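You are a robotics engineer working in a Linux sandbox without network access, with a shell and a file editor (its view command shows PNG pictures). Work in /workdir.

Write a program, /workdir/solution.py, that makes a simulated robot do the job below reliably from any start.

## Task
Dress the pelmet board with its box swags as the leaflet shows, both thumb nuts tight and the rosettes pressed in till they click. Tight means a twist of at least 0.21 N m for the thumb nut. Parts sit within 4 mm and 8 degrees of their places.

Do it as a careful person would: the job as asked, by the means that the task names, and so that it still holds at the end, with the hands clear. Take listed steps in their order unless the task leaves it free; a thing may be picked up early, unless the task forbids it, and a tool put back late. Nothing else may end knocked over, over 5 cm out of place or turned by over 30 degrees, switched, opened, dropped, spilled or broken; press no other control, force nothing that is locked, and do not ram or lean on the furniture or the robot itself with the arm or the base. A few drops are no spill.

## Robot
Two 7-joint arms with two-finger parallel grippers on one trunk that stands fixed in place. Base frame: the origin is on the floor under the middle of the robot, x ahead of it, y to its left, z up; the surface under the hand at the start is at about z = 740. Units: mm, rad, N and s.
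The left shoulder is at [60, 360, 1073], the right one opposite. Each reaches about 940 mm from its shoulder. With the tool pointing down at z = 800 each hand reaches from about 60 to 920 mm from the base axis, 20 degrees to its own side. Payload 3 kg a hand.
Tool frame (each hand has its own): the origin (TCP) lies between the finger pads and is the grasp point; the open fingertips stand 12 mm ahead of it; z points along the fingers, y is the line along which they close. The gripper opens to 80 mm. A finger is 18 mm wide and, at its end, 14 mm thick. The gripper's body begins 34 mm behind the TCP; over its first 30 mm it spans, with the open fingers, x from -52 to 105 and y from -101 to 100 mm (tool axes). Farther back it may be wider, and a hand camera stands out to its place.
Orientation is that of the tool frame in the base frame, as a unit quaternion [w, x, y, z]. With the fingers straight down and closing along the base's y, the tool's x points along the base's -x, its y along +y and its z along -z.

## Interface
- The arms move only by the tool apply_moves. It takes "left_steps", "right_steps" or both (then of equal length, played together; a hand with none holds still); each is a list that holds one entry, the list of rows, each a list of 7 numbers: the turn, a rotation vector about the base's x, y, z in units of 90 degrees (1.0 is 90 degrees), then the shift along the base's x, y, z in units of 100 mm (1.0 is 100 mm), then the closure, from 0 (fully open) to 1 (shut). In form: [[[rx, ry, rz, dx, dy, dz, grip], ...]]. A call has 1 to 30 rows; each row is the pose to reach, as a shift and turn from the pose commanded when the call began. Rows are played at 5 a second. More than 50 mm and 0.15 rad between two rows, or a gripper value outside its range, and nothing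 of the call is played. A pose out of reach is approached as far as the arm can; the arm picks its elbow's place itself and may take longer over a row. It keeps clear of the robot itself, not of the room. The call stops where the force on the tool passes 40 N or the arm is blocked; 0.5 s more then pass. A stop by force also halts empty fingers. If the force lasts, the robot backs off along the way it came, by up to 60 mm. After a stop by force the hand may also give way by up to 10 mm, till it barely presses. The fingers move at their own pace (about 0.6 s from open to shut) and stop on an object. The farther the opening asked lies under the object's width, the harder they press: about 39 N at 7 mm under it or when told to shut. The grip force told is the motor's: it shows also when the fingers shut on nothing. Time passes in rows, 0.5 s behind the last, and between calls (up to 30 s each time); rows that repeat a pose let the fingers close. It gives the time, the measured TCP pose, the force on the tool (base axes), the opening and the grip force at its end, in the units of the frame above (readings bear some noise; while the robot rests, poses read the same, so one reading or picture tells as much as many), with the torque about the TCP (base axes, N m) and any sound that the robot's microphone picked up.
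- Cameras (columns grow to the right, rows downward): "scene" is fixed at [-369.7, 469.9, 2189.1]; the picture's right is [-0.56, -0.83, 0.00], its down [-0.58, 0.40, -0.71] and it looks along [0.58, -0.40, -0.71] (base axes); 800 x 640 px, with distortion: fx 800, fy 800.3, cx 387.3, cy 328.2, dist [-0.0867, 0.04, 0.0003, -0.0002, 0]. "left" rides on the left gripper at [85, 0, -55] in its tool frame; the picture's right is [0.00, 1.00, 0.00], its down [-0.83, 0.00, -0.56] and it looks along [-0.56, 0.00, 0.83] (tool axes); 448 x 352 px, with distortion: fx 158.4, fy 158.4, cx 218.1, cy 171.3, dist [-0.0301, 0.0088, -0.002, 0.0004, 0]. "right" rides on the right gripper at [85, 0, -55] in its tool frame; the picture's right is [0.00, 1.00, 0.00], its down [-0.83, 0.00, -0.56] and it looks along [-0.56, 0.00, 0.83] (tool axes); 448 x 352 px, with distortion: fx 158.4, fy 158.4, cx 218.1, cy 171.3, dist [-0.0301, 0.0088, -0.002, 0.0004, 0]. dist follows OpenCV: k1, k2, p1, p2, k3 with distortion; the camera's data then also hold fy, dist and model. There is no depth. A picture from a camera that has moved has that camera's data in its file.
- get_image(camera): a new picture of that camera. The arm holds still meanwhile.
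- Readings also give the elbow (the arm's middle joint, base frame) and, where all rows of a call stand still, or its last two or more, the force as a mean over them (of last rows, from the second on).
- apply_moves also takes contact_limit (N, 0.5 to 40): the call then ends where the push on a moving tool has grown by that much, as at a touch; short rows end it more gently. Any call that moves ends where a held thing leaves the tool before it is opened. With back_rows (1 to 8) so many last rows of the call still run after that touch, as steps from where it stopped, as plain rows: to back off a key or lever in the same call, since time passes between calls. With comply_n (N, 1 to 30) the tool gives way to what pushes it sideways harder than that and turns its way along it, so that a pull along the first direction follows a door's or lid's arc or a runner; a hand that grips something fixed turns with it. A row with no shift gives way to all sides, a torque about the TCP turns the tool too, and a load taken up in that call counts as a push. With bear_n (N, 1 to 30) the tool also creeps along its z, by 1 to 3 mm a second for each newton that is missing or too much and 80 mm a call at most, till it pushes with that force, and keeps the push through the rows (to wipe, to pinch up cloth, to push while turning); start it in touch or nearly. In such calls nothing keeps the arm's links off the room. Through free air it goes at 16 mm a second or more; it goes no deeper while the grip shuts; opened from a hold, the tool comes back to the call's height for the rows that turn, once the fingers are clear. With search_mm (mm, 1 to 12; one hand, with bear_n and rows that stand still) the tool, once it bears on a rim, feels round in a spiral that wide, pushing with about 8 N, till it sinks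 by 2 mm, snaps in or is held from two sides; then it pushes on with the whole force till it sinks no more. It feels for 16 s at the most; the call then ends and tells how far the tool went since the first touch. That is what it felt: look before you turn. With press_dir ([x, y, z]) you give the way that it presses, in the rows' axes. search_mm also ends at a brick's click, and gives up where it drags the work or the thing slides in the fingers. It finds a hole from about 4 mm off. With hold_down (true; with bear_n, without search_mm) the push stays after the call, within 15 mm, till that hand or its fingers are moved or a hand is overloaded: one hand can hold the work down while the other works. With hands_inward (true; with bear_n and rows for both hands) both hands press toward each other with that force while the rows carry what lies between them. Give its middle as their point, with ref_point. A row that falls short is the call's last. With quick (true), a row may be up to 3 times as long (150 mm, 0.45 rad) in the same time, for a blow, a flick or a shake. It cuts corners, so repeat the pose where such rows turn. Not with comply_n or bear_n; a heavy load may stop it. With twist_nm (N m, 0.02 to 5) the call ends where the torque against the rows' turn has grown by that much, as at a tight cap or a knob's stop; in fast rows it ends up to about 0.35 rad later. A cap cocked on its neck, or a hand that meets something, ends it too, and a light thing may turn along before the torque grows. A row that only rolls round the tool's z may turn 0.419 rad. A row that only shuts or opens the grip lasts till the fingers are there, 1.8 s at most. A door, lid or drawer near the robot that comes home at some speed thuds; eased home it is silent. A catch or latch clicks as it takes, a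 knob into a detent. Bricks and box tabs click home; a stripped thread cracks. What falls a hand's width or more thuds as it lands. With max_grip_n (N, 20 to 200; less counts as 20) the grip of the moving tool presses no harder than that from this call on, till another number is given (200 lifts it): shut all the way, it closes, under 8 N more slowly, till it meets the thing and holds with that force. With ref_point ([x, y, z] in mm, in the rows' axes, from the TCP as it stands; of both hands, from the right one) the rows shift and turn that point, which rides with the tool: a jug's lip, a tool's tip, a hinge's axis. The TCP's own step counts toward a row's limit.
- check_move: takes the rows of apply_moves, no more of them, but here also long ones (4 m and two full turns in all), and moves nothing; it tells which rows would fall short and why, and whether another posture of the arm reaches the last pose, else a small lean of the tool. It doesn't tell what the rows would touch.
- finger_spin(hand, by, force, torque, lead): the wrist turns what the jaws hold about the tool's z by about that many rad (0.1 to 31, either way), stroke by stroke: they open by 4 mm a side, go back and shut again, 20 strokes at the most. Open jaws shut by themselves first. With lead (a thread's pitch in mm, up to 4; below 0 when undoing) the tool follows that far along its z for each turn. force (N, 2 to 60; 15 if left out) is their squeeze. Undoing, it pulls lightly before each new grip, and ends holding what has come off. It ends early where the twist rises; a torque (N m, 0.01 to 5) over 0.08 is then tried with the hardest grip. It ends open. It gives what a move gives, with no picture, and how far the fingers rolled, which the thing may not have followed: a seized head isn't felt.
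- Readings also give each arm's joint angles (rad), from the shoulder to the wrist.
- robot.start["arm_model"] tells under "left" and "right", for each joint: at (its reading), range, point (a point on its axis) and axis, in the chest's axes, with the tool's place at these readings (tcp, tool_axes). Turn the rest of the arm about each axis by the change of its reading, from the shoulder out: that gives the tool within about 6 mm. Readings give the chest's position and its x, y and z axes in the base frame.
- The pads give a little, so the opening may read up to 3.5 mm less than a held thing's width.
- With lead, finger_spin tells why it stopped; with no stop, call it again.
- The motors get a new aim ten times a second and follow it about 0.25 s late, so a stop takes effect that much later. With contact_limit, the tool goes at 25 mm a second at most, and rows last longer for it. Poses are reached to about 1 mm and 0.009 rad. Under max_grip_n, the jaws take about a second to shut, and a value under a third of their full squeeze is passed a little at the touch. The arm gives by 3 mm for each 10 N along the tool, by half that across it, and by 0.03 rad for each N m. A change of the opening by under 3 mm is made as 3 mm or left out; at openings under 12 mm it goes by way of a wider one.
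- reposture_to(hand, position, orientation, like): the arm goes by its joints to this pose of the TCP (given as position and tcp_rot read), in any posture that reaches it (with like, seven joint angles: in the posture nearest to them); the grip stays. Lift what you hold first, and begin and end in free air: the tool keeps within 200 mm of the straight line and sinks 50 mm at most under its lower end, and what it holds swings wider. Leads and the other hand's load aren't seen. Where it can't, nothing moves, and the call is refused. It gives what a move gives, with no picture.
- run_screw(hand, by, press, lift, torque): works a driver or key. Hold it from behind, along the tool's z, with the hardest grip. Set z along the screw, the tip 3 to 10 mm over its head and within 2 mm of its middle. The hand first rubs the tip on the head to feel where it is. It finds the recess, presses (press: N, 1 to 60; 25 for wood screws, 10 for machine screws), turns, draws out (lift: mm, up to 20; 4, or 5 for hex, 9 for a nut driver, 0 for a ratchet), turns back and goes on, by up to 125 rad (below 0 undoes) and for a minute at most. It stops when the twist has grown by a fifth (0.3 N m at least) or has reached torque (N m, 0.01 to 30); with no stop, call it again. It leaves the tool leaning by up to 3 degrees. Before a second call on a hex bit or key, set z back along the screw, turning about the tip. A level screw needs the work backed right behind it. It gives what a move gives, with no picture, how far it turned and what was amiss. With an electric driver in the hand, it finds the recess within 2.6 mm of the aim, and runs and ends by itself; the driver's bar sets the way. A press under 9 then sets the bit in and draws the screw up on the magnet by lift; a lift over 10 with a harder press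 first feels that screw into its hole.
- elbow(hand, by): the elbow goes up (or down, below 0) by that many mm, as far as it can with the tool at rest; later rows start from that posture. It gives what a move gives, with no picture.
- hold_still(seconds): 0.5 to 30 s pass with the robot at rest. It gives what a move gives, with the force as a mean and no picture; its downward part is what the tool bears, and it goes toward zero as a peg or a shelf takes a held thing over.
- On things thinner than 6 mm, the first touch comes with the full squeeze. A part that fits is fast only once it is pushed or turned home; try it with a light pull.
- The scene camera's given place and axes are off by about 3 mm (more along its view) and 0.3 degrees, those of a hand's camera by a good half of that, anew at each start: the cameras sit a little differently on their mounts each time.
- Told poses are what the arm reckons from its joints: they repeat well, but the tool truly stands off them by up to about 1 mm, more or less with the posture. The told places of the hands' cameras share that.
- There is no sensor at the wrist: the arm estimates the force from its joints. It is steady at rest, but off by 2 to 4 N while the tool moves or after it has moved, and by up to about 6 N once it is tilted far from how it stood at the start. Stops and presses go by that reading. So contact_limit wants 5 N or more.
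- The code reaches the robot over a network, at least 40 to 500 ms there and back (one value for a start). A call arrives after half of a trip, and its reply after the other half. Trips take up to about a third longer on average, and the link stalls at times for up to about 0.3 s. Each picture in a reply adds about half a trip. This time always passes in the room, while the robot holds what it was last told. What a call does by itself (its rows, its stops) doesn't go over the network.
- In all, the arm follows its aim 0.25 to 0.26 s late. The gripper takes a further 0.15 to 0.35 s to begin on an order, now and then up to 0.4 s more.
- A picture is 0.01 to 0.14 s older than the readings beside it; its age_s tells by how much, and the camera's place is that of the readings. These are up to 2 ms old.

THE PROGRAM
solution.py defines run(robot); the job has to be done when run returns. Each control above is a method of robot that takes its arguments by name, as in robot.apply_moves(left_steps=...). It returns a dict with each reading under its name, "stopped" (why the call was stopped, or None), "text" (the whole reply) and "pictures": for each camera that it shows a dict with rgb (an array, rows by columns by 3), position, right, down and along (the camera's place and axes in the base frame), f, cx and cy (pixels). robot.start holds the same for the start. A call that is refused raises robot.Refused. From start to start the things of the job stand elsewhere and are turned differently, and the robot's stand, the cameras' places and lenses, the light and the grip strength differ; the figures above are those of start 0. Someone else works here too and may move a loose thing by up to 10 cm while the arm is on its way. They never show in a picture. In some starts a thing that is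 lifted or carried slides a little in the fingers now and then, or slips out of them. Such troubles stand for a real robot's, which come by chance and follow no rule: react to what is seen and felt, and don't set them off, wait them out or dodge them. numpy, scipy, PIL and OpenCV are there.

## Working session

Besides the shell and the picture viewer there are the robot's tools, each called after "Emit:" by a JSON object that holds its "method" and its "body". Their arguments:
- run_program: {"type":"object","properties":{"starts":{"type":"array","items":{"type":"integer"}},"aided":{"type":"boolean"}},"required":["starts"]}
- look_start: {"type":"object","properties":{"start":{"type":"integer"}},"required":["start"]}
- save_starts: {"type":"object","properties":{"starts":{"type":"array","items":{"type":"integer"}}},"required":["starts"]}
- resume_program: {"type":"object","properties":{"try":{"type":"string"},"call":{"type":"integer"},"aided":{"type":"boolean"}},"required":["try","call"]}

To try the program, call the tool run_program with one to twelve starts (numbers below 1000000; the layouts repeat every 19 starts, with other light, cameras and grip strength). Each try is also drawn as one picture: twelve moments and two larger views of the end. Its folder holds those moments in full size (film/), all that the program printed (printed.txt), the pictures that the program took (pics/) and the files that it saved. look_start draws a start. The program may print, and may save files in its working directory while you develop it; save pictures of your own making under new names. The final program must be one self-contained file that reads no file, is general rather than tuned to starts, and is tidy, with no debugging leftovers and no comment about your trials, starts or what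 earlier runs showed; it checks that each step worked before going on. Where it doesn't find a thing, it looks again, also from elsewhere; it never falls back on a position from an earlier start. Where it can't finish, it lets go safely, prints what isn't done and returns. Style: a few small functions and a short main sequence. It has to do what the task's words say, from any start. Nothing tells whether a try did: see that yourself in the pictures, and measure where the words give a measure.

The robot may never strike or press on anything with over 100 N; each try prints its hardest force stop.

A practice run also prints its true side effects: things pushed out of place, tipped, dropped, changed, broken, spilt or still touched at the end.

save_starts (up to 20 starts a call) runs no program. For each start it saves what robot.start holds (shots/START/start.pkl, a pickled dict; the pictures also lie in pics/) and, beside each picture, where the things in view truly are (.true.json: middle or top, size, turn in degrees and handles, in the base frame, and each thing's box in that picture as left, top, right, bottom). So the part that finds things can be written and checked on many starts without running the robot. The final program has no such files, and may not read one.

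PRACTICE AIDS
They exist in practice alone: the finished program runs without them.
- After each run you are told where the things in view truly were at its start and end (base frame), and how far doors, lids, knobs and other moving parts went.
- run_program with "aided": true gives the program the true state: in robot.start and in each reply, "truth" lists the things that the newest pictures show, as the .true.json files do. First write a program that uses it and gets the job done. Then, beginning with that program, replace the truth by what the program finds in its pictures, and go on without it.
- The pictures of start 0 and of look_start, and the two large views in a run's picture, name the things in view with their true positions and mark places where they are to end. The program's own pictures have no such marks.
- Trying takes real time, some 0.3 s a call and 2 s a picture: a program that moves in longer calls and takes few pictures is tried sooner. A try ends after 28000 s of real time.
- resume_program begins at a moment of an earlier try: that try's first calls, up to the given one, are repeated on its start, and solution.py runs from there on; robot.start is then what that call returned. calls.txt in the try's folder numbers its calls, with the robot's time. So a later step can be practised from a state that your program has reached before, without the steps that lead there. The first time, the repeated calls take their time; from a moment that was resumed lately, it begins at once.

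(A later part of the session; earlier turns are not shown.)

```bash
cd /workdir && cat src/p1.py src/p1b.py src/p3.py
```

```text
"""Dresses the pelmet board: swags, bell, tails, cover strip, thumb nuts, rosettes.

Poses are 4x4 matrices in the base frame (mm, degrees). In the frame of the board and of each
part, x points to the back, y along the board and z up.
"""
from collections import namedtuple
from contextlib import suppress
from itertools import product

import cv2
import numpy as np
from numpy.linalg import inv, norm
from scipy.ndimage import map_coordinates
from scipy.optimize import least_squares
from scipy.spatial import ConvexHull
from scipy.spatial.transform import Rotation


# ---------------------------------------------------------------- geometry

def pose(x=0.0, y=0.0, z=0.0, yaw=0.0, pitch=0.0):
    """A shift, then a pitch about y, then a yaw about the pitched z."""
    T = np.eye(4)
    T[:3, :3] = Rotation.from_euler('YZ', [pitch, yaw], degrees=True).as_matrix()
    T[:3, 3] = x, y, z
    return T


def twist(step):
    """The pose for a shift (mm) and a rotation vector (degrees)."""
    T = pose(*step[:3])
    T[:3, :3] = Rotation.from_rotvec(step[3:], degrees=True).as_matrix()
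    return T


def framed(origin, axes):
    T = pose(*origin)
    T[:3, :3] = Rotation.from_matrix(np.transpose(axes)).as_matrix()
    return T


def carry(T, points):
    return np.asarray(points, float) @ T[..., :3, :3].swapaxes(-1, -2) + T[..., None, :3, 3]


def gap(start, goal):
    """The shift and the turn (degrees) from one pose to another, in base axes."""
    turn = Rotation.from_matrix(goal[:3, :3] @ start[:3, :3].T).as_rotvec(degrees=True)
    return goal[:3, 3] - start[:3, 3], turn


def distance(start, goal):
    return norm(goal[:3, 3] - start[:3, 3])


def raised(T, height):
    return pose(z=height) @ T


def heading(T):
    return np.degrees(np.arctan2(T[1, 0], T[0, 0]))


def box(xs, ys, zs=(0,)):
    return np.array([(x, y, z) for x in xs for y in ys for z in zs], float)


def ring(x, y, z, radius):
    a = np.linspace(0, 2 * np.pi, 20, endpoint=False)
    return np.c_[x + radius * np.cos(a), y + radius * np.sin(a), np.full_like(a, z)]


# ---------------------------------------------------------------- shapes

Outline = namedtuple('Outline', 'points colour sign')    # convex; sign -1 for a hole
# rest: the height of its origin where it is stored. body and rack: convex solids. cloth: the red of its drape.
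Kind = namedtuple('Kind', 'name shape rest body cloth rack', defaults=(None, ()))


def drapery(name, rest, length, depth, pitch, drape, cloth, rack):
    """A swag, tail or bell. The origin is on top of the plate that it hangs by, between the holes."""
    plate = box((11.2 - depth, 11.2), (-length / 2, length / 2), (0, -11.2))
    holes = [Outline(ring(0, side * pitch / 2, 0, 4.3), 'lit red', -1) for side in SIDES]
    return Kind(name, [Outline(plate, 'red', 1)] + holes, rest, [drape, plate], cloth, rack)


def slab(xs, corners):
    return np.array([(x, y, z) for x in xs for y, z in corners], float)


def peg_shape(ys):
    levels = (0, 3.8), (7.3, 3.8), (9.5, 2.6)
    return [Outline(np.vstack([ring(0, y, z, r) for z, r in levels]), 'brown', 1) for y in ys]


def strip_shape(stud=0):
    """The origin is on top, between the round holes; studs may stand out of these."""
    bores = [np.vstack([ring(0, side * STUD_Y, 0, 4.6), ring(0, side * STUD_Y, stud, 3.7)]) for side in SIDES]
    sockets = [box((-4.2, 4.2), (-4.2, 4.2)) + (SOCKET_X, side * SOCKET_Y, 0) for side in SIDES]
    return [Outline(box((-39, 13), (-236.3, 236.3)), 'red', 1)] + [Outline(hole, 'red', -1) for hole in bores + sockets]


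def rosette_shape(squash=1.0):
    """Arm, disc and button; the origin is on the arm, over its peg. A grip may squash it along y."""
    def upright(*rings):
        return np.vstack([ring(0, -8.2, x, r)[:, [2, 0, 1]] for x, r in rings]) * (1, squash, 1)
    return [Outline(box((-45, 7.4), (-6.9 * squash, 6.9 * squash)), 'gilt', 1),
            Outline(upright((-46.6, 20.5), (-51.6, 20.5)), 'gold', 1),
            Outline(upright((-55.4, 6.4), (-57.7, 3.8)), 'red', 1)]


# The board's frame has its origin on the ledge, in the middle of the row of pegs.
SIDES = 1, -1
LEDGE_Z = 924.6                      # above the floor
PEG_YS = [side * y for y in (18, 82, 146, 184, 220) for side in SIDES]
SWAG_Y, TAIL_Y = 114, 202
STUD_X, STUD_Y = 27.3, 110
SOCKET_X, SOCKET_Y = -24.8, 202.2    # the square holes, in the strip's frame
PLATE_SEAT, STRIP_SEAT = 11, 22.3    # heights of their tops over the ledge
NUT_SEAT, ROSETTE_SEAT = 15, 4       # heights of their tops over the strip

TABLE_Z = -184.6

SWAG_RIM = [(-109, -12), (109, -12)] + [(y, y * y / 165 - 130) for y in np.linspace(-109, 109, 9)]
TAIL_DRAPE = slab((-34, -24), [(-31.5, -11), (31.5, -11), (31.5, -168), (-31.5, -82)])
TAIL_CLOTH = slab((-32.5, -27), [(-28.5, -11), (29, -11), (29, -158), (-28.5, -80)])
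BELL_CONE = np.array([(-24 - depth * np.sin(a), width * np.cos(a), z) for a in np.linspace(0, np.pi, 5)
                      for depth, width, z in ((9, 19, -11), (16, 30, -111))])
SWAG_RACK = [box((-11, 11), (y - 11, y + 11), (0, -141)) for y in (-32, 32)] + [box((-11, 35), (-45, 45), (-132, -141))]
TALL_RACK = [box((-24, 11), (-32, 32), (0, -177)), box((-24, 32), (-32, 32), (-160, -177))]

SWAG = drapery('swag', -44.3, 104.4, 34, 64, slab((-22, -13), SWAG_RIM), slab((-20, -15), SWAG_RIM), SWAG_RACK)
BELL = drapery('bell', -8.3, 58, 48.4, 36, BELL_CONE, BELL_CONE, TALL_RACK)
TAILS = {side: drapery('tail', -8.3, 64.4, 50, 36, TAIL_DRAPE * (1, side, 1), TAIL_CLOTH * (1, side, 1), TALL_RACK)
         for side in SIDES}
STRIP = Kind('cover strip', strip_shape(), -164, [box((-39, 13), (-236, 236), (0, -11))])
NUT = Kind('thumb nut', [Outline(np.vstack([ring(0, 0, 0, 14.7), ring(0, 0, -9, 14.7)]), 'gold', 1),
                         Outline(ring(0, 0, 0, 3.8), 'lit gold', -1)], -171,
           [np.vstack([ring(0, 0, z, 14.7)[::2] for z in (0, -12)])])
ROSETTE = Kind('rosette', rosette_shape(), -102.3, [box((-45, 7.4), (-6.9, 6.9), (0, -3)), rosette_shape()[1].points[::2]],
               rack=[box((-56, 16), (-36, 36), (-30, -83)), box((-38, 16), (-36, 36), (-3, -83))])

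# The table, the board, its stand and the battens that the strip lies on.
FIXTURES = [box((-229, 600), (-700, 650), (TABLE_Z - 60, TABLE_Z)), box((-13, 70), (-238, 238), (-60, 12)),
            box((-12, 78), (-193, 193), (TABLE_Z, -169))]
FIXTURES += [box(xs, (side * y - half, side * y + half), zs) for side in SIDES for xs, y, half, zs in (
    ((20, 46), 140, 13, (-169, -60)), ((-144, -28), 146, 11, (TABLE_Z, -175)), ((23, 32), STUD_Y, 4, (12, 39)))]

PAD_RIM = np.array([(6.2, 51, 12.5), (6.0, 40.2, 12.2), (2.4, 37, 7.0), (-0.5, 37, 2.9),
                    (-6.2, 39.6, -5.4), (-6.3, 47.9, -5.6), (-1.0, 55.6, 2.1)])
OPEN_PADS = [Outline(PAD_RIM * (1, side, 1), 'dark', 1) for side in SIDES]    # in the tool's frame
FINGER = np.vstack([box((-9, 9), (0, 14), (12, -6)), box((-9, 9), (14, 36), [-34])])
PALM = [box((-26, 26), (-101, 101), (-34, -105)), box((-54, 0), (-18, 18), (-40, -80)),
        box((62, 105), (-22, 22), (-38, -80)), box((0, 90), (-22, 22), (-70, -130)),
        box((-48, 48), (-48, 48), (-105, -220)), box((-75, 0), (-75, 0), (-108, -150))]
PLAY = 18      # the fingers come in so much wider than the part
WAY_IN = 45    # and from so far off


# ---------------------------------------------------------------- arms

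DOWN = np.diag([-1.0, 1.0, -1.0, 1.0])    # fingers down, closing along y, the camera nearest the robot
SAFE_Z = LEDGE_Z + 110                    # from here up, hand and load clear everything on the bench
NEAREST, EASY_REACH = 320, 700
GIVE = 0.3                                # mm that the arm yields for each newton


class Trouble(Exception):
    """A step did not work."""


class Lost(Trouble):
    """A part does not lie as it was stored."""


class Arm:
    """One arm with its gripper and camera."""

    def __init__(self, robot, name, sounds):
        self.robot, self.name, self.side, self.sounds = robot, name, 1 if name == 'left' else -1, sounds
        start = robot.start
        self.model, self.chest = start['arm_model'][name], framed(start['chest position'], start['chest axes'])
        self.shoulder, self.tip = carry(self.chest, self.model['point'])[0], framed(self.model['tcp'], self.model['tool_axes'])
        self.closure, self.load, self.eye_errors = 0.0, None, []
        self.read(start)
        self.picture = start['pictures'][name]
        self.mount = inv(camera_pose(self.picture)) @ self.tool

    def read(self, reply):
        self.reply, self.opening = reply, reply[self.name + '_opening']
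        self.tool = pose(*reply[self.name + '_position'])
        self.tool[:3, :3] = Rotation.from_quat(np.roll(reply[self.name + '_tcp_rot'], -1)).as_matrix()
        self.sounds.append(str(reply.get('heard')))

    def call(self, control, **arguments):
        self.read(getattr(self.robot, control)(**arguments))
        return self.reply.get('stopped')

    def stretch(self, goal):
        """How far the wrist has to be from the shoulder for this pose of the tool."""
        wrist = goal[:3, 3] - 207 * goal[:3, 2] - self.shoulder
        along = wrist @ goal[:3, 2]
        return np.hypot(norm(wrist - along * goal[:3, 2]) - 88, along)

    def tool_at(self, angles):
        T = self.chest
        for point, axis, turn in zip(self.model['point'], self.model['axis'], angles - self.model['at']):
            joint = np.eye(4)
            joint[:3, :3] = cv2.Rodrigues(turn * np.array(axis))[0]
            joint[:3, 3] = point - joint[:3, :3] @ point
            T = T @ joint
        return T @ self.tip

    def posture(self, goal, last=None):
        """Joint angles that reach a pose with ease, close to the last ones if these are given; or None."""
        def miss(angles):
            return np.r_[((self.tool_at(angles) - goal)[:3] * (50, 50, 50, 1)).ravel(), 0.3 * (angles - home)[:6]]

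        home, (low, high) = self.model['at'], np.transpose(self.model['range'])
        for seed in [last] if last else [home[:6] + [roll] for roll in (-2.2, 0.6)]:
            if 235 < self.stretch(goal) < EASY_REACH + 10:
                found = least_squares(miss, seed, bounds=(low + 0.2, high - 0.2), max_nfev=40)
                if norm(found.fun[:12]) < 0.5 and abs(found.x[2]) < 1 and not (last and abs(found.x - last).max() > 1.1):
                    return found.x.tolist()

    def reaches(self, *goals):
        """Whether it can go from one of the poses to the next without changing its posture much."""
        angles = None
        return all(angles := self.posture(goal, angles) for goal in goals)

    def view(self):
        """The last picture. The open pads in it show how the camera really sits."""
        if self.opening > 79.5:
            pads = fit(View(self.picture), OPEN_PADS, self.tool @ pose(*self.eye_error()), SHIFTED)
            if pads.shares.min() > 0.55:
                self.eye_errors.append((inv(self.tool) @ pads.pose)[:3, 3])
        pads = [carry(self.tool, finger) for finger in fingers(self.opening)]
        return View(self.picture, -self.tool[:3, :3] @ self.eye_error(), pads)

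    def eye_error(self):
        return np.median(self.eye_errors, axis=0) if self.eye_errors else np.zeros(3)

    def look(self):
        self.picture = self.robot.get_image(camera=self.name)['pictures'][self.name]
        self.tool = camera_pose(self.picture) @ self.mount
        return self.view()

    def shift(self, shift=(0, 0, 0), turn=(0, 0, 0), rows=1, **options):
        """One straight move from the commanded pose; returns why it was stopped, if it was."""
        whole = np.r_[np.divide(turn, 90), np.divide(shift, 100)]
        path = [(whole * min(row / rows, 1)).tolist() + [self.closure] for row in range(1, rows + 2)]
        return self.call('apply_moves', **{self.name + '_steps': [path]}, **options)

    def move(self, goal, stride=40, **options):
        shift, turn = gap(self.tool, goal)
        rows = int(max(norm(shift) / stride, norm(turn) / 7)) + 1
        legs = rows // 29 + 1
        for _ in range(legs):
            stopped = self.shift(shift / legs, turn / legs, rows // legs + (legs > 1), **options)
            if stopped:
                raise Trouble(stopped.split(';')[0])
        if distance(self.tool, goal) > 6:
            raise Trouble(f'the {self.name} hand cannot reach')

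    def swing(self, goal):
        """Goes by the joints, a stretch at a time, through free air to a pose that may be turned any way."""
        start, end = self.reply[self.name + '_joint angles'], self.posture(goal)
        if not end:
            return self.move(goal)
        lowest = min(self.tool[2, 3], goal[2, 3])
        path = np.linspace(start, end, int(abs(np.subtract(end, start)).max()) + 2)[1:]
        for angles, T in zip(path, [*map(self.tool_at, path[:-1]), goal]):
            T = raised(T, max(lowest - T[2, 3], 0))
            turn = np.roll(Rotation.from_matrix(T[:3, :3]).as_quat(), 1)
            try:
                stopped = self.call('reposture_to', hand=self.name, position=T[:3, 3].tolist(),
                                    orientation=turn.tolist(), like=angles.tolist())
            except self.robot.Refused:
                stopped = self.move(T)
            if stopped:
                raise Trouble(stopped.split(';')[0])

    def creep(self, goal):
        """A slow move close to things, which ends at a touch."""
        self.move(goal, stride=5, contact_limit=10)

    def settle(self, goal, lever=30):
        """Takes out the last half millimetre, also for points a lever's length from the fingers."""
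        for _ in range(10):
            shift, turn = gap(self.tool, goal)
            if norm(shift[:2]) + lever * abs(np.radians(turn[2])) < 0.45:
                return
            self.shift(shift / 2, turn / 2)

    def sink(self, depth, force=7):
        """Goes down till it touches."""
        return self.shift((0, 0, -depth), rows=min(round(depth), 29), contact_limit=force)

    def bear(self, force, **options):
        """Presses straight down, then eases off."""
        if not self.shift(rows=8, bear_n=force, press_dir=[0, 0, -1], **options):
            self.shift((0, 0, force * GIVE))

    def travel(self, goal):
        """Goes up, across and down. A half turn goes the way that keeps the camera on the arm's own side."""
        self.rise()
        over = self.above(goal)
        if self.tool[2, 2] > -0.8:
            self.swing(raised(over, 60))
        elif norm(gap(self.tool, over)[1]) > 135:
            self.move(self.tool @ pose(yaw=self.side * (90 if self.camera_is_near() else -90)))
        self.move(over)
        if distance(over, goal) > 0:
            self.move(goal, stride=30)

    def above(self, T):
        """The pose at a safe height over this one, and far enough from the shoulder for the elbow to fold."""
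        out = T[:2, 3] - self.shoulder[:2]
        return pose(*out * max(NEAREST / norm(out) - 1, 0), max(SAFE_Z - T[2, 3], 0)) @ T

    def camera_is_near(self):
        return self.tool[:2, 0] @ (self.tool[:2, 3] - self.shoulder[:2]) < 0

    def rise(self):
        if self.tool[2, 3] < SAFE_Z - 5:
            self.move(self.above(self.tool))

    def park(self):
        goal = pose(*self.shoulder + (340, 200 * self.side, 110)) @ DOWN
        if distance(self.tool, goal) > 10:
            self.travel(goal)

    def open(self, opening=80):
        closure = max(1 - opening / 80, 0.0)
        if closure != self.closure:
            self.closure = closure
            self.shift()
```

```bash
cd /workdir && cat src/p2.py src/p2b.py src/p2c.py src/p2d.py
```

```text
# ---------------------------------------------------------------- vision

# Mixes of red, green and blue that bring a colour out, and the range of tint that tells it from the rest.
COLOURS = {'red': (1, -1.3, 0), 'lit red': (1, -0.9, 0), 'gold': (0, 1, -1.3), 'lit gold': (0, 1, -0.8),
           'gilt': (-0.8, 1.6, -0.8), 'brown': (1, 0, -1.6), 'dark': (-0.3, -0.4, -0.3)}
TINTS = {'red': (0.05, 0.25), 'gold': (0, 0.12), 'gilt': (0.01, 0.06), 'brown': (-0.15, 0.1)}
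LAST_ROW = 288    # the gripper's body hides the rows below

# How far a guess may be off: x, y, z in mm, then about x, y, z in degrees.
LYING = 4, 4, 1, 0.05, 0.05, 3
FIXED = 2, 2, 1, 0.05, 0.05, 0.1
SHIFTED = 3, 3, 3, 0.01, 0.01, 0.01
SHAKY = 2, 2, 1, 2, 2, 4
SEATED = 1, 1, 3, 0.5, 0.5, 1
HELD = 2, 0.4, 1, 0.5, 2, 0.7
FIRM = 0.05, 0.2, 0.05, 0.2, 0.05, 0.5

Fit = namedtuple('Fit', 'pose shares')


def camera_pose(picture):
    return framed(picture['position'], [picture['right'], picture['down'], picture['along']])


class View:
    """A picture of a hand camera, balanced on the white body of the gripper."""

    def __init__(self, picture, eye_shift=(0, 0, 0), in_front=()):
        self.to_camera, self.in_front = inv(pose(*eye_shift) @ camera_pose(picture)), list(in_front)
        self.focal = np.array([picture['f'], picture['fy']])
        self.centre = np.array([picture['cx'], picture['cy']])
        self.dist = picture['dist']
        rgb = np.asarray(picture['rgb'], np.float32)
        white = rgb[310:345, 100:350].mean((0, 1))
        self.rgb = cv2.GaussianBlur(rgb / white * white.mean() / np.median(rgb[:LAST_ROW]), (0, 0), 0.6)

    def project(self, points):
        c = carry(self.to_camera, points)
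        x, y = np.moveaxis(c[..., :2] / np.maximum(c[..., 2:], 1), -1, 0).clip(-2, 2)
        k1, k2, p1, p2, k3 = self.dist
        r = x * x + y * y
        bend = 1 + r * (k1 + r * (k2 + r * k3))
        return np.stack([x * bend + 2 * p1 * x * y + p2 * (r + 2 * x * x),
                         y * bend + 2 * p2 * x * y + p1 * (r + 2 * y * y)], -1) * self.focal + self.centre

    def inside(self, pixels):
        return ((pixels > 2) & (pixels < (self.rgb.shape[1] - 3, LAST_ROW))).all(-1)

    def sample(self, pixels):
        return cv2.remap(self.rgb, pixels.astype(np.float32), None, cv2.INTER_LINEAR)

    def tint(self, points, colour):
        pixels = self.project(points)
        return tint(self.sample(pixels), colour) * self.inside(pixels)


def tint(rgb, colour):
    """How much each pixel shows a colour, from 0 to 1, whatever the brightness."""
    return np.interp(rgb @ COLOURS[colour] / (rgb.sum(-1) + 0.1), TINTS[colour], (0, 1))


def silhouette(view, outline, T):
    """Points along the outline's rim as the view sees it, with their outward normals in the picture."""
    pixels = view.project(carry(T, outline.points))
    hull = cv2.convexHull(pixels.astype(np.float32), returnPoints=False)[:, 0]
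    rim = []
    for a, b in zip(hull, np.roll(hull, -1)):
        count = int(np.clip(norm(pixels[b] - pixels[a]) / 4, 1, 40))
        share = (np.arange(count)[:, None] + 0.5) / count
        start, way = outline.points[a], outline.points[b] - outline.points[a]
        rim.append(np.c_[start + share * way, np.tile(way / (norm(way) + 1e-9), (count, 1))])
    points, ways = np.hsplit(np.vstack(rim), 2)
    along = view.project(carry(T, points + ways / 10)) - view.project(carry(T, points))
    normals = along[:, ::-1] * (1, -1) / (norm(along, axis=1)[:, None] + 1e-9)
    return points, normals


def edges(view, outline, T, span):
    """Rim points, normals, and offset and contrast of the best colour edge within span pixels of each."""
    points, normals = silhouette(view, outline, T)
    pixels = view.project(carry(T, points))
    offsets = np.arange(-span - 1, span + 1.1, 0.25)
    profile = view.sample(pixels[:, None] + normals[:, None] * offsets[:, None]) @ COLOURS[outline.colour]
    drop, offsets = outline.sign * (profile[:, :-8] - profile[:, 8:]), offsets[4:-4]
    best = (drop * (1 - 0.3 * (offsets / span) ** 2)).argmax(1)
    contrast = drop[np.arange(len(best)), best] * (best > 0) * (best < len(offsets) - 1)
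    crest = np.maximum(drop - 0.7 * contrast[:, None], 0) * (abs(offsets - offsets[best, None]) < 1.6)
    seen = view.inside(pixels)
    return points[seen], normals[seen], (crest @ offsets / (crest.sum(1) + 1e-9))[seen], contrast[seen]


def fit(view, shape, guess, slack):
    """Fits a shape to the colour edges; slack is how far the guess may be off (mm, degrees, own axes).

    Returns the pose and, for each outline, the share of its rim that lies on an edge.
    """
    step, prior = np.zeros(6), np.diag(1 / np.square(slack))
    for span in (7, 7, 5, 4, 3, 2.5, 2.5, 2.5):
        T = guess @ twist(step)
        nudged = [guess @ twist(step + nudge) for nudge in np.eye(6) / 10]
        matrix, vector, shares = prior.copy(), -prior @ step, []
        for outline in shape:
            points, normals, offset, contrast = edges(view, outline, T, span)
            pixels = view.project(carry(T, points))
            slope = 10 * np.array([((view.project(carry(N, points)) - pixels) * normals).sum(1) for N in nudged])
            weight = np.clip(contrast / 0.04 - 0.5, 0, 1) / (1 + (4 * offset / span) ** 2) ** 2
            matrix += slope * weight @ slope.T
            vector += slope * weight @ offset
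            shares.append(np.sum((contrast > 0.03) & (abs(offset) < 1)) / max(len(points), 10))
        step += np.linalg.solve(matrix, vector)
    return Fit(guess @ twist(step), np.array(shares))


def stencil(shape, yaw, half, cell):
    """A plan of the shape that is positive just inside its rims and negative just outside."""
    plan = np.zeros((2 * half + 1, 2 * half + 1), np.uint8)
    for outline in shape:
        corners = np.int32(16 * (carry(pose(yaw=yaw), outline.points)[:, 1::-1] / cell + half))
        cv2.fillConvexPoly(plan, cv2.convexHull(corners), 255 * (outline.sign > 0), cv2.LINE_AA, 4)
    return np.float32(plan) - cv2.GaussianBlur(np.float32(plan), (0, 0), 2.5)


def search(view, shape, frame, xs, ys, yaws, cell=2.0):
    """Fits of a shape that lies level in an area of the frame's plane, the best first."""
    half = int(max(norm(outline.points[:, :2], axis=1).max() for outline in shape) / cell) + 8
    axes = [np.arange(min(ends) - half * cell, max(ends) + half * cell, cell) for ends in (xs, ys)]
    grid = np.stack(np.meshgrid(*axes, [0.0], indexing='ij'), -1)[:, :, 0]
    tint = np.float32(view.tint(carry(frame, grid), shape[0].colour))
    scores = np.array([cv2.matchTemplate(tint, stencil(shape, yaw, half, cell), cv2.TM_CCORR) for yaw in yaws])
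    grid, best, fits = grid[half:-half, half:-half], scores.max(0), []
    for _ in range(5):
        i, k = np.unravel_index(best.argmax(), best.shape)
        guess = frame @ pose(*grid[i, k], yaw=yaws[scores[:, i, k].argmax()])
        found = fit(view, shape, guess, LYING)
        if all(distance(found.pose, other.pose) > 20 for other in fits):
            fits.append(found)
        best[norm(grid - grid[i, k], axis=-1) < 22] = -np.inf
    return sorted(fits, key=lambda found: -found.shares.mean())


def blot(canvas, pixels, value=1):
    cv2.fillConvexPoly(canvas, cv2.convexHull(np.int32(16 * pixels)), value, shift=4)


def clues(view, colour, known):
    """For each pixel, from -1 to 1, whether it shows the colour and whether a lining; 0 where known solids explain it."""
    explained = np.zeros(view.rgb.shape[:2], np.uint8)
    explained[LAST_ROW:] = 1
    for solid in known + view.in_front:
        blot(explained, view.project(np.linspace(solid, solid[:, None], 9).reshape(-1, 3)))
    coloured = np.minimum(2 * tint(view.rgb, colour), 1)
    cream = np.interp(view.rgb @ (0.5, 0.5, -1) / (view.rgb.sum(-1) + 0.1), (-0.005, 0.012, 0.04, 0.06), (-1, 1, 1, 0))
    return np.float32([2 * coloured - 1, cream / 2 - coloured]) * (1 - cv2.dilate(explained, np.ones((5, 5))))


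def tally(view, clue, kind, poses):
    """For each pose of a part, the sum of the clues under it and the most that they could give. Nearness gains nothing."""
    drape = kind.body[0] if kind.cloth is None else kind.cloth
    lining = drape[drape[:, 0] > drape[:, 0].max() - 0.1]
    fronts, backs, *others = [view.project(carry(poses, solid)) for solid in (drape, lining, *kind.body[1:])]
    from_behind = inv(view.to_camera @ poses)[:, 0, 3] > lining[0, 0]
    sums = []
    for index in range(len(poses)):
        canvas = np.zeros(clue.shape[1:], np.uint8)
        blot(canvas, fronts[index])
        if kind.cloth is not None and from_behind[index]:
            blot(canvas, backs[index], 2)
        for pixels in others:
            blot(canvas, pixels[index])
        x, y, width, height = cv2.boundingRect(canvas)
        area = np.s_[y:y + height, x:x + width]
        front, back = clue[0][area][canvas[area] == 1], clue[1][area][canvas[area] == 2]
        sums.append((front.sum() + back.sum(), len(front) + len(back) / 2))
    away = norm(carry(view.to_camera @ poses, [middle(kind)]), axis=-1)
    return np.array(sums) * np.minimum(away / 350, 1) ** 2


def middle(kind):
    corners = np.vstack(kind.body)
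    return (corners.min(0) + corners.max(0)) / 2


def jolt(poses, kind, spread, random):
    """The poses, each shifted and turned at random about the part's middle."""
    centre, steps = middle(kind), np.tile(np.eye(4), (len(poses), 1, 1))
    size = spread * random.uniform(0.2, 1, (len(poses), 1))
    steps[:, :3, :3] = Rotation.from_rotvec(size * random.normal(size=(len(poses), 3)), degrees=True).as_matrix()
    steps[:, :3, 3] = centre - steps[:, :3, :3] @ centre + 0.7 * size * random.normal(size=(len(poses), 3))
    return poses @ steps


def match(sights, kind, poses, ground=(), spread=30):
    """Improves guesses at the pose of a part that may rest on some solids. Returns the best and its fit, up to 1."""
    def score(poses, size):
        astray = (abs(clearance(kind.body, poses, ground)) - 3).clip(0) if ground else 0
        sums, most = sum(tally(view, clue, kind, poses) for view, clue in sights).T
        return sums - most * astray / (12 + size), most

    random, scores = np.random.default_rng(), score(poses, spread)[0]
    sizes = np.r_[np.geomspace(spread, spread / 5, 14), np.geomspace(spread / 2, 1.5, 22)]
    for kept, size in zip(np.geomspace(min(len(poses), 300), 2, len(sizes)).astype(int), sizes):
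        best = np.argsort(-scores)[:kept]
        trials = jolt(np.repeat(poses[best], max(400 // kept, 8), 0), kind, size, random).reshape(kept, -1, 4, 4)
        trials[:, 0] = poses[best]
        scores = score(trials.reshape(-1, 4, 4), size)[0].reshape(kept, -1)
        poses, scores = trials[np.arange(kept), scores.argmax(1)], scores.max(1)
    best = poses[scores.argmax()]
    return best, scores.max() / (score(best[None], 0)[1][0] + 100)


def recheck(kind, part, sights, plane):
    """The pose of a part that may have slid a little in the xy plane of a frame; the last sight is from close by."""
    def posed(steps):
        return plane @ np.array([twist(step * (6, 6, 1, 2, 2, 6)) for step in steps]) @ inv(plane) @ part

    random, step = np.random.default_rng(), np.zeros(6)
    weights = [1 / (tally(view, clue, kind, part[None])[0, 1] + 100) / len(sights) for view, clue in sights]
    for size in np.geomspace(1.5, 0.1, 10):
        steps = np.r_[[step], step + size * random.normal(size=(80, 6))]
        fits = sum(weight * tally(view, clue, kind, posed(steps))[:, 0] for weight, (view, clue) in zip(weights, sights))
        step = steps[(fits - 0.008 * np.square(steps).sum(1)).argmax()]
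    view, (coloured, _) = sights[-1]
    if tally(view, np.array([coloured, 0 * coloured]), kind, posed([step]))[0, 0] < 0:
        raise Trouble(f'the {kind.name} is not where it was')
    return posed([step])[0]


def guesses(sights, kind, spots, count=8000):
    """Poses of a part, half of them flat on a side, with one of its solids on a spot that shows its colour well."""
    random = np.random.default_rng()
    votes = sum(map_coordinates(cv2.dilate(clue[0], np.ones((3, 3))), view.project(spots).T[::-1], order=0) for view, clue in sights)
    spots = spots[np.argsort(-votes)[np.geomspace(8, 300, count).astype(int) - 8]]
    ups = random.normal(size=(count, 3))
    ups[::2] = -random.choice(ConvexHull(np.vstack(kind.body)).equations[:, :3], count // 2)
    aheads = np.cross(ups, random.normal(size=(count, 3)))
    axes = np.stack([aheads, np.cross(ups, aheads), ups], 1)
    poses = np.tile(np.eye(4), (count, 1, 1))
    poses[:, :3, :3] = axes / norm(axes, axis=2, keepdims=True)
    centres = random.choice([solid.mean(0) for solid in kind.body], count)
    poses[:, :3, 3] = spots - carry(poses, centres[:, None])[:, 0]
    return poses


# ---------------------------------------------------------------- grips and collisions

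def fingers(opening):
    finger = FINGER + np.multiply.outer(opening / 2, (0, 1, 0))[..., None, :]
    return [finger, finger * (1, -1, 1)]


def hand(width):
    """The solids that a hand sweeps as it comes in to grip something that wide."""
    solids = fingers(np.minimum(width + PLAY, 80)) + PALM
    return [np.concatenate([solid, solid - (0, 0, WAY_IN)], -2) for solid in solids]


def facings(solid):
    normals = ConvexHull(solid.reshape(-1, *solid.shape[-2:])[0]).equations[:, :3]
    return np.unique((normals * np.sign(normals @ (1, 2.3, 4.7))[:, None]).round(3), axis=0)


def clearance(solids, poses, obstacles):
    """For each pose of the solids, how far they keep from the obstacles (up to 15 mm; below 0 where they overlap)."""
    least = np.full(len(poses), 15.0)
    for solid in solids:
        corners, own = carry(poses, solid), facings(solid) @ poses[:, :3, :3].swapaxes(1, 2)
        for obstacle in obstacles:
            apart = np.maximum(corners.min(1) - obstacle.max(0), obstacle.min(0) - corners.max(1)).max(1)
            near = np.flatnonzero((apart < least) & (least > -10))
            if len(near):
                other = np.tile(facings(obstacle), (len(near), 1, 1))
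                crossed = np.cross(own[near, :, None], other[:, None]).reshape(len(near), -1, 3)
                ways = np.concatenate([own[near], other, crossed + 1e-6], 1).swapaxes(1, 2)
                ways /= norm(ways, axis=1, keepdims=True)
                a, b = corners[near] @ ways, obstacle @ ways
                least[near] = np.minimum(least[near], np.maximum(a.min(1) - b.max(1), b.min(1) - a.max(1)).max(1))
    return least


def pinches(solid):
    """Places where the pads can take a solid: the axis that they close along, the middle, the width, whether it is square."""
    low, size, planes = solid.min(0), np.ptp(solid, axis=0), ConvexHull(solid).equations
    cells = low + box(*[np.arange(1, length, 2) for length in size])
    cells = cells[(cells @ planes[:, :3].T + planes[:, 3]).max(1) < 0]
    for axis in np.flatnonzero(size < 68):
        across = np.arange(3) != axis
        for spot in low + size * box(*[(np.arange(count) + 0.5) / count for count in across * (size // 32) * 2 + 1]):
            aside = abs(cells - spot)[:, across].max(1)
            if aside.min() < 1.5:
                pinched, beside = cells[aside < 8], cells[aside < 16, axis]
                width = np.ptp(pinched[:, axis])
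                spot[axis] = pinched[:, axis].min() + width / 2
                if np.ptp(beside) < width + 5 and np.ptp(pinched, axis=0)[across].max() > 11:
                    yield axis, spot, width + 2, 8 * len(pinched) > 0.88 * np.prod(np.ptp(pinched, axis=0) + 2)


def any_grips(kind):
    """Tool poses, widths and firmness of all grips on a part that a hand can take without running into it."""
    grips = [(framed(spot, np.roll(np.diag([side, side, 1]), axis - 1, 1)) @ pose(pitch=angle) @ pose(z=-shallow), width, not shallow)
             for solid in kind.body for axis, spot, width, square in pinches(solid)
             for side, angle, shallow in product(SIDES, range(0, 360, 15), (0, 7) if square else [0])]
    tools, widths, firm = map(np.array, zip(*grips))
    free = clearance(hand(widths), tools, kind.body) > 3
    return tools[free], widths[free], firm[free]
```

```bash
cd /workdir && cat src/p4.py src/p5.py
```

```text
# ---------------------------------------------------------------- the bench

TRIES = 4
TABLE_LOOKOUTS = (-130, 0), (-130, 110), (-130, -110), (-60, 0)

Grip = namedtuple('Grip', 'arm tool width')    # tool: its pose in the frame of the part


def rack_lookouts(*sides):
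    return [(x, side * y) for x, y in ((-60, 400), (-130, 330), (-40, 520)) for side in sides]


class Bench:
    """Both arms, what is known of the things on the bench, and the search for stored parts."""

    def __init__(self, robot):
        self.sounds = []
        self.arms = [Arm(robot, name, self.sounds) for name in ('right', 'left')]
        self.board, self.racks, self.placed = None, [], []

    def local(self, T):
        return (inv(self.board) @ T)[:3, 3]

    def clicked(self):
        return any('snap' in sound for sound in self.sounds)

    def other(self, arm):
        return self.arms[arm is self.arms[0]]

    def obstacles(self, parts=()):
        """The solids of the bench, of the parts in place and of further parts, each a kind and a pose."""
        return [carry(self.board, solid) for solid in FIXTURES] + self.racks + bodies([*self.placed, *parts])

    def for_both(self, tool, width=0):
        return [Grip(arm, tool, width) for arm in self.arms]

    def choose(self, grips, *places):
        """The first of the nearer arm's grips that reaches all places easily. The other arm makes way."""
        def effort(grip):
            return (max(EASY_REACH, *(grip.arm.stretch(T @ grip.tool) for T in places)),
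                    max(norm(T[:3, 3] - grip.arm.shoulder) for T in places))

        grip = min(grips, key=effort)
        self.other(grip.arm).park()
        return grip

    def look_from(self, place):
        arm = self.choose(self.for_both(DOWN), place).arm
        arm.open()
        arm.travel(place @ DOWN)
        return arm.look()

    def first_views(self):
        yield from [arm.view() for arm in self.arms]
        for yaw in (0, -45, 45, -90, 90):
            yield self.look_from(pose(yaw=yaw) @ pose(520, 0, SAFE_Z + 140))

    def find_board(self):
        """Finds the long red strip from afar, then the row of pegs behind it."""
        level = pose(z=LEDGE_Z + STRIP.rest)
        for view in self.first_views():
            strip = search(view, STRIP.shape[:1], level, (-200, 900), (-900, 900), np.arange(-90, 90, 3), cell=5)[0]
            if strip.shares[0] < 0.7:
                continue
            near = raised(strip.pose, LEDGE_Z - strip.pose[2, 3])
            if near[:2, 0] @ near[:2, 3] < 0:
                near = near @ pose(-26, yaw=180)
            for x in (30, -30):
                view = self.look_from(near @ pose(x, 0, 130))
                pegs = search(view, peg_shape(PEG_YS), near, (-40, 260), (-160, 160), np.arange(-30, 31))[0]
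                if pegs.shares.mean() > 0.7:
                    self.board = pegs.pose
                    return
        raise Trouble('the board is not to be seen')

    def look_out(self, x, y):
        return self.look_from(self.board @ pose(x, y, 150 if abs(y) > 250 else 110))

    def spot(self, kind, view, y):
        """Poses of the stored parts of a kind that a view from that far along the board shows."""
        area = ((-260, -25), (y - 300, y + 300)) if abs(y) < 250 else ((-300, 150), np.sign(y) * np.r_[250, 700])
        yaws = [0] if kind is NUT else np.arange(-40, 41, 2 if kind is STRIP else 5)
        fits = search(view, kind.shape, raised(self.board, kind.rest), *area, yaws)
        found = [part.pose for part in fits if is_a(kind, view, part)][:1 if kind is STRIP else 2]
        self.racks += [carry(part, solid) for part in found for solid in kind.rack]
        return found

    def find(self, kind, lookouts, count=1):
        """Poses of the stored parts of a kind; looks from one place after another till it sees enough."""
        found = []
        for x, y in lookouts:
            found = max(self.spot(kind, self.look_out(x, y), y), found, key=len)
            if len(found) >= count:
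                break
        if not found:
            raise Lost(f'no {kind.name} is to be seen')
        return found[:count]


def bodies(parts):
    return [carry(T, solid) for kind, T in parts for solid in kind.body]


def is_a(kind, view, part):
    """Whether a fit is good. From above, a tail looks much like the bell."""
    if kind is BELL and fit(view, TAILS[1].shape, part.pose, LYING).shares[0] > part.shares[0]:
        return False
    return part.shares[0] + (0.65 if kind is STRIP else part.shares[1:].min()) > 1.15


def home_in(arm, kind, part, stand):
    """Looks at a part from close by (stand: the tool's pose in its frame) till it is seen to lie still."""
    arm.travel(part @ stand)
    for _ in range(TRIES):
        view = arm.look()
        close = fit(view, kind.shape, part, LYING)
        if not is_a(kind, view, close):
            break
        if distance(close.pose, part) < 4:
            return close.pose
        part = close.pose
        arm.creep(part @ stand)
    raise Lost(f'the {kind.name} is not where it was')


def check_placed(arm, kind, seat):
    """Rises from a part that it has let go, and sees whether that sits in its place."""
    arm.move(raised(arm.tool, 45), stride=15)
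    placed = fit(arm.look(), kind.shape, seat, SEATED)
    if placed.shares[:3].mean() < 0.45 or distance(placed.pose, seat) > 3:
        raise Trouble(f'the {kind.name} does not sit in its place')


# ---------------------------------------------------------------- a part in the hand

SLIDES = [pose()] + [slide for side in SIDES for slide in (
    pose(pitch=6 * side), pose(5 * side), pose(z=5 * side), pose(pitch=12 * side), pose(yaw=6 * side))]


class Load:
    """Grips a part from close by. It then knows how that lies in the fingers, and the way it has come."""

    def __init__(self, kind, part, grip, touch=False):
        self.kind, self.origin, self.route, self.grip = kind, part, [], grip
        self.arm, self.held = grip.arm, inv(grip.tool)
        self.arm.open(grip.width + PLAY)
        self.arm.creep(raised(self.goal(part), 6 * touch))
        if touch:
            self.arm.sink(12, force=5)
        self.held[::2, 3] = (inv(self.arm.tool) @ part)[::2, 3]
        self.arm.open(0)
        self.arm.load = self
        if not self.in_fingers():
            self.release()
            self.arm.move(self.arm.tool @ pose(z=-WAY_IN), stride=15)
            raise Lost(f'the fingers missed the {kind.name}')

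    def in_fingers(self):
        return max(self.grip.width - 8, 4) < self.arm.opening < self.grip.width + 8

    def goal(self, place):
        """The tool's pose that brings the part to a place."""
        return place @ inv(self.held)

    def carry(self, *places):
        """Takes the part along a route, the first leg slowly."""
        for place in places:
            self.arm.move(self.goal(place), stride=35 if self.route else 5)
            self.route.append(place)

    def swing(self, place):
        """Turns the part over in free air, from where there is no straight way back."""
        self.arm.swing(self.goal(place))
        self.origin, self.route = None, [place]

    def release(self):
        self.arm.load = None
        self.arm.open(self.grip.width + 9)

    def set_down(self, place):
        self.arm.move(raised(self.goal(place), 16), stride=10, contact_limit=10)
        self.arm.sink(20)
        self.release()
        self.arm.move(self.arm.tool @ pose(z=-30), stride=15)

    def put_back(self, board):
        """Takes the part back the way it came, or else lays it on the bare table beside the racks."""
        if not self.in_fingers():
            return self.release()
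        for place in reversed(self.route):
            self.arm.move(self.goal(place), stride=25)
        if self.origin is not None:
            return self.set_down(self.origin)
        over = board @ pose(-100, 510 * self.arm.side, 280, yaw=65 * self.arm.side) @ pose(pitch=-35) @ DOWN
        self.arm.swing(over)
        with suppress(Trouble):
            self.arm.creep(raised(over, TABLE_Z - 250))
        self.release()

    def measure(self, view):
        """Sees how the part lies in the fingers now. A hint of a slide is trusted less than the grip."""
        tool, fits = self.arm.tool, []
        shape = rosette_shape(min(self.arm.opening / 12.2, 1)) if self.kind is ROSETTE else self.kind.shape
        shape = [outline._replace(points=carry(self.held, outline.points)) for outline in shape]
        for slide in SLIDES if self.in_fingers() else ():
            fits.append(fit(view, shape, tool @ slide, HELD))
            best = max(fits, key=lambda found: found.shares.sum())
            if best.shares[0] > 0.4 and best.shares[0] + best.shares[1:].max() > 1.3:
                slide = norm(carry(best.pose, shape[0].points) - carry(tool, shape[0].points), axis=1).max()
                if slide < 2.5 and self.kind is not STRIP:
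                    best = fit(view, shape, tool, FIRM)
                self.held = inv(tool) @ best.pose @ self.held
                return
        raise Trouble(f'the {self.kind.name} is no longer as it was gripped')

    def height_over(self, seat, span):
        """Of the higher one of two points a span to either side of the origin."""
        return carry(inv(seat) @ self.arm.tool @ self.held, box([0], (-span, span)))[:, 2].max()

    def put_on(self, locate, engage, span=0):
        """Measures part and seat from the route's end and lowers the part, which engages that far over its seat."""
        arm = self.arm
        for _ in range(TRIES):
            view = arm.look()
            self.measure(view)
            seat = locate(view)
            arm.move(raised(self.goal(seat), engage + 8), stride=10, contact_limit=10)
            arm.move(raised(self.goal(seat), engage + 3), stride=3)
            arm.settle(raised(self.goal(seat), engage + 3), 4 + 1.5 * span)
            if self.lower(seat, engage, span):
                return seat
            arm.move(raised(self.goal(seat), engage + 12), stride=5)
            arm.move(self.goal(self.route[-1]), stride=15)
        raise Trouble(f'the {self.kind.name} does not go on')

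    def lower(self, seat, engage, span):
        """Lowers the part, feeling round for the way where it rests on a rim. Returns whether it went on."""
        level = engage - 7 if self.kind is STRIP else -3
        self.arm.sink(self.height_over(seat, 0) - level, force=11)
        if self.kind is not STRIP and self.height_over(seat, 0) > 3.5:
            self.arm.bear(8, search_mm=3)
        if span:
            self.measure(self.arm.look())
        return self.height_over(seat, span) < max(level, 0) + 3.5


# ---------------------------------------------------------------- fallen parts

SWING_Z = SAFE_Z + 150    # parts are turned over at this height
PAD_PLANE = twist((0, 0, 0, 90, 0, 0))


def sight(view, kind, parts):
    """A view with its clues to a part, given the other parts that are known."""
    colour = kind.shape[0].colour
    return view, clues(view, colour, bodies(part for part in parts if part[0].shape[0].colour == colour))


def find_fallen(bench, kind, side):
    """Looks along the whole bench for a part that may lie any way. Returns its pose, the sights and all other parts."""
    views, parts = [], list(bench.placed)
    taken = [kind.name] + [other.name for other, _ in parts]
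    for y in (400, 110, -110, -400):
        views.append(bench.look_out(-130 if abs(y) < 250 else -100, y))
        stored = (STRIP, NUT) if abs(y) < 250 else (SWAG, BELL, TAILS[np.sign(y)], ROSETTE)
        parts += [(other, T) for other in stored if other.name not in taken or side * y < -250
                  for T in bench.spot(other, views[-1], y)]
    sights = [sight(view, kind, parts) for view in views]
    spots = carry(bench.board, box(range(-240, 120, 10), range(-620, 620, 10), np.arange(TABLE_Z, 50, 10)))
    part, _ = match(sights, kind, guesses(sights, kind, spots), bench.obstacles(parts))
    x, y, _ = bench.local(part @ pose(*middle(kind)))
    for stand in [pose(min(x, -120), y, 50)] + [pose(min(x, -50), y + 30 * side, 110, yaw=-60 * side) for side in SIDES]:
        with suppress(Trouble):
            sights.append(sight(bench.look_from(bench.board @ stand), kind, parts))
    part, quality = match(sights, kind, np.r_[[part], guesses(sights, kind, spots)], bench.obstacles(parts))
    if quality < 0.3:
        raise Trouble(f'the {kind.name} is not to be found on the bench')
    return part, sights, parts


def way_in(part, route, grip):
    """Where the tool goes, from high up to just before the grip."""
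    return [route[2] @ grip.tool] + [T @ grip.tool @ pose(z=-WAY_IN) for T in (route[1], part)]


def way_out(bench, kind, part, grip, obstacles, margin):
    """A route that draws a part out of its corner and lifts it clear of everything; or None."""
    tool = part @ grip.tool
    outs = np.array([(0, 0, 10), (-25, 0, 10), (-50, 0, 0), (-50, 0, 25), (-90, 0, 15), (-45, 45, 10), (-45, -45, 10)])
    for back, out in product((20, 8), outs @ bench.board[:3, :3].T):
        first = pose(*-back * tool[:3, 2]) @ part
        route = [first, pose(*out) @ first, pose(*out[:2], SWING_Z - tool[2, 3]) @ first]
        way = np.array([pose(*out * share) @ first for share in (0, 0.3, 0.6)] + [raised(route[1], z) for z in range(0, 250, 25)])
        if clearance(kind.body, way, obstacles).min() > -5 and clearance(hand(grip.width), way @ grip.tool, obstacles).min() > margin:
            return route if grip.arm.reaches(*way_in(part, route, grip), tool) else None


def meeting(*grips):
    """A pose of the part at which both arms reach their grips, coming down from either side; or None."""
    right, left = [grip.tool for grip in sorted(grips, key=lambda grip: grip.arm.side)]
    half = np.arccos(np.clip(left[:3, 2] @ right[:3, 2], -1, 1)) / 2
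    ways = [(0, -side * np.sin(half), -np.cos(half)) for side in SIDES]
    for pitch in (-20, -45, 5) if 0.4 < half < 1.4 else ():
        turn = twist(np.r_[0, 0, 0, Rotation.align_vectors(ways, [left[:3, 2], right[:3, 2]])[0].as_rotvec(degrees=True)])
        place = pose(610, 0, SWING_Z, pitch=pitch) @ turn @ pose(*-(left[:3, 3] + right[:3, 3]) / 2)
        if all(grip.arm.reaches(place @ grip.tool @ pose(z=-130), place @ grip.tool) for grip in grips):
            return place


def plan(bench, kind, part, goals, obstacles):
    """Grips that lead to one of the goal grips, by turns of either arm, and the way out for the first of them."""
    def room(beside):
        return clearance(hand(widths), tools, [carry(beside.tool, solid) for solid in hand(beside.width)])

    def best(arm, merits, count):
        return [Grip(arm, tools[i], widths[i]) for i in np.argsort(-merits)[:count] if merits[i] > 0]

    def chains(margin):
        yield from ([goal] for goal in goals if clearance(hand(goal.width), (part @ goal.tool)[None], obstacles) > margin)
        picks = (free > margin) * (upright > 0.3) * (free.clip(None, 10) + 10 * upright + 6 * firm)
        for goal in goals:
            yield from ([pick, goal] for pick in best(bench.other(goal.arm), picks * (room(goal) > 6), 12))
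        for goal in goals:
            for pick in best(goal.arm, picks, 12):
                between = (np.minimum(room(goal), room(pick)) - 6) * firm * (widths + 20)
                yield from ([pick, grip, goal] for grip in best(bench.other(goal.arm), between, 6))

    tools, widths, firm = any_grips(kind)
    free, upright = clearance(hand(widths), part @ tools, obstacles), -(part @ tools)[:, 2, 2]
    for margin in (4, 1, -2):
        for chain in chains(margin):
            if chain[0].arm.reaches(part @ chain[0].tool) and all(meeting(*pair) is not None for pair in zip(chain, chain[1:])):
                if route := way_out(bench, kind, part, chain[0], obstacles, margin):
                    return chain, route
    raise Trouble(f'the {kind.name} lies out of reach')


def hand_over(load, grip, parts):
    """Passes a part to the other hand."""
    place, giver = meeting(load.grip, grip), load.arm
    load.swing(place)
    grip.arm.open()
    grip.arm.swing(place @ grip.tool @ pose(z=-130))
    try:
        views = [giver.look(), grip.arm.look()]
        grip.arm.move(place @ grip.tool @ pose(z=-WAY_IN), stride=15)
        views.append(grip.arm.look())
        for view in views[1:]:
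            view.in_front += views[0].in_front
        place = recheck(load.kind, place, [sight(view, load.kind, parts) for view in views], giver.tool @ PAD_PLANE)
        close = fit(views[-1], load.kind.shape, place, SHAKY)
        if grip.tool[2, 2] < -0.8 and is_a(load.kind, views[-1], close):
            place = close.pose
        taken = Load(load.kind, place, grip)
        taken.origin = None
        load.release()
    finally:
        idle = grip.arm if giver.load else giver
        idle.open()
        idle.move(idle.tool @ pose(z=-130), stride=15)
        idle.park()
    return taken


def retrieve(bench, kind, goals, place):
    """Takes up a fallen part, passes it from hand to hand till one of the goal grips has it, and brings it to a place."""
    part, sights, parts = find_fallen(bench, kind, np.sign(round(bench.local(place)[1])))
    over = place @ pose(-90, 0, SWING_Z - place[2, 3])
    goals = [goal for goal in goals if goal.arm.reaches(over @ goal.tool, place @ goal.tool)] or [bench.choose(goals, place)]
    (pick, *further), route = plan(bench, kind, part, goals, bench.obstacles(parts))
    arm = pick.arm
    bench.other(arm).park()
    arm.open()
    arm.rise()
    way = way_in(part, route, pick)
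    arm.swing(way[0])
    try:
        for goal in way[1:]:
            arm.move(goal, stride=15, contact_limit=15)
        sights = sights[-2:] + [sight(arm.look(), kind, parts)]
        load = Load(kind, recheck(kind, part, sights, pose(*carry(part, middle(kind))[0])), pick)
    except Trouble:
        for goal in reversed(way):
            arm.move(goal, stride=15)
        raise
    load.carry(*route)
    for grip in further:
        load = hand_over(load, grip, parts)
    load.swing(over)
    load.carry(place)
    return load
```

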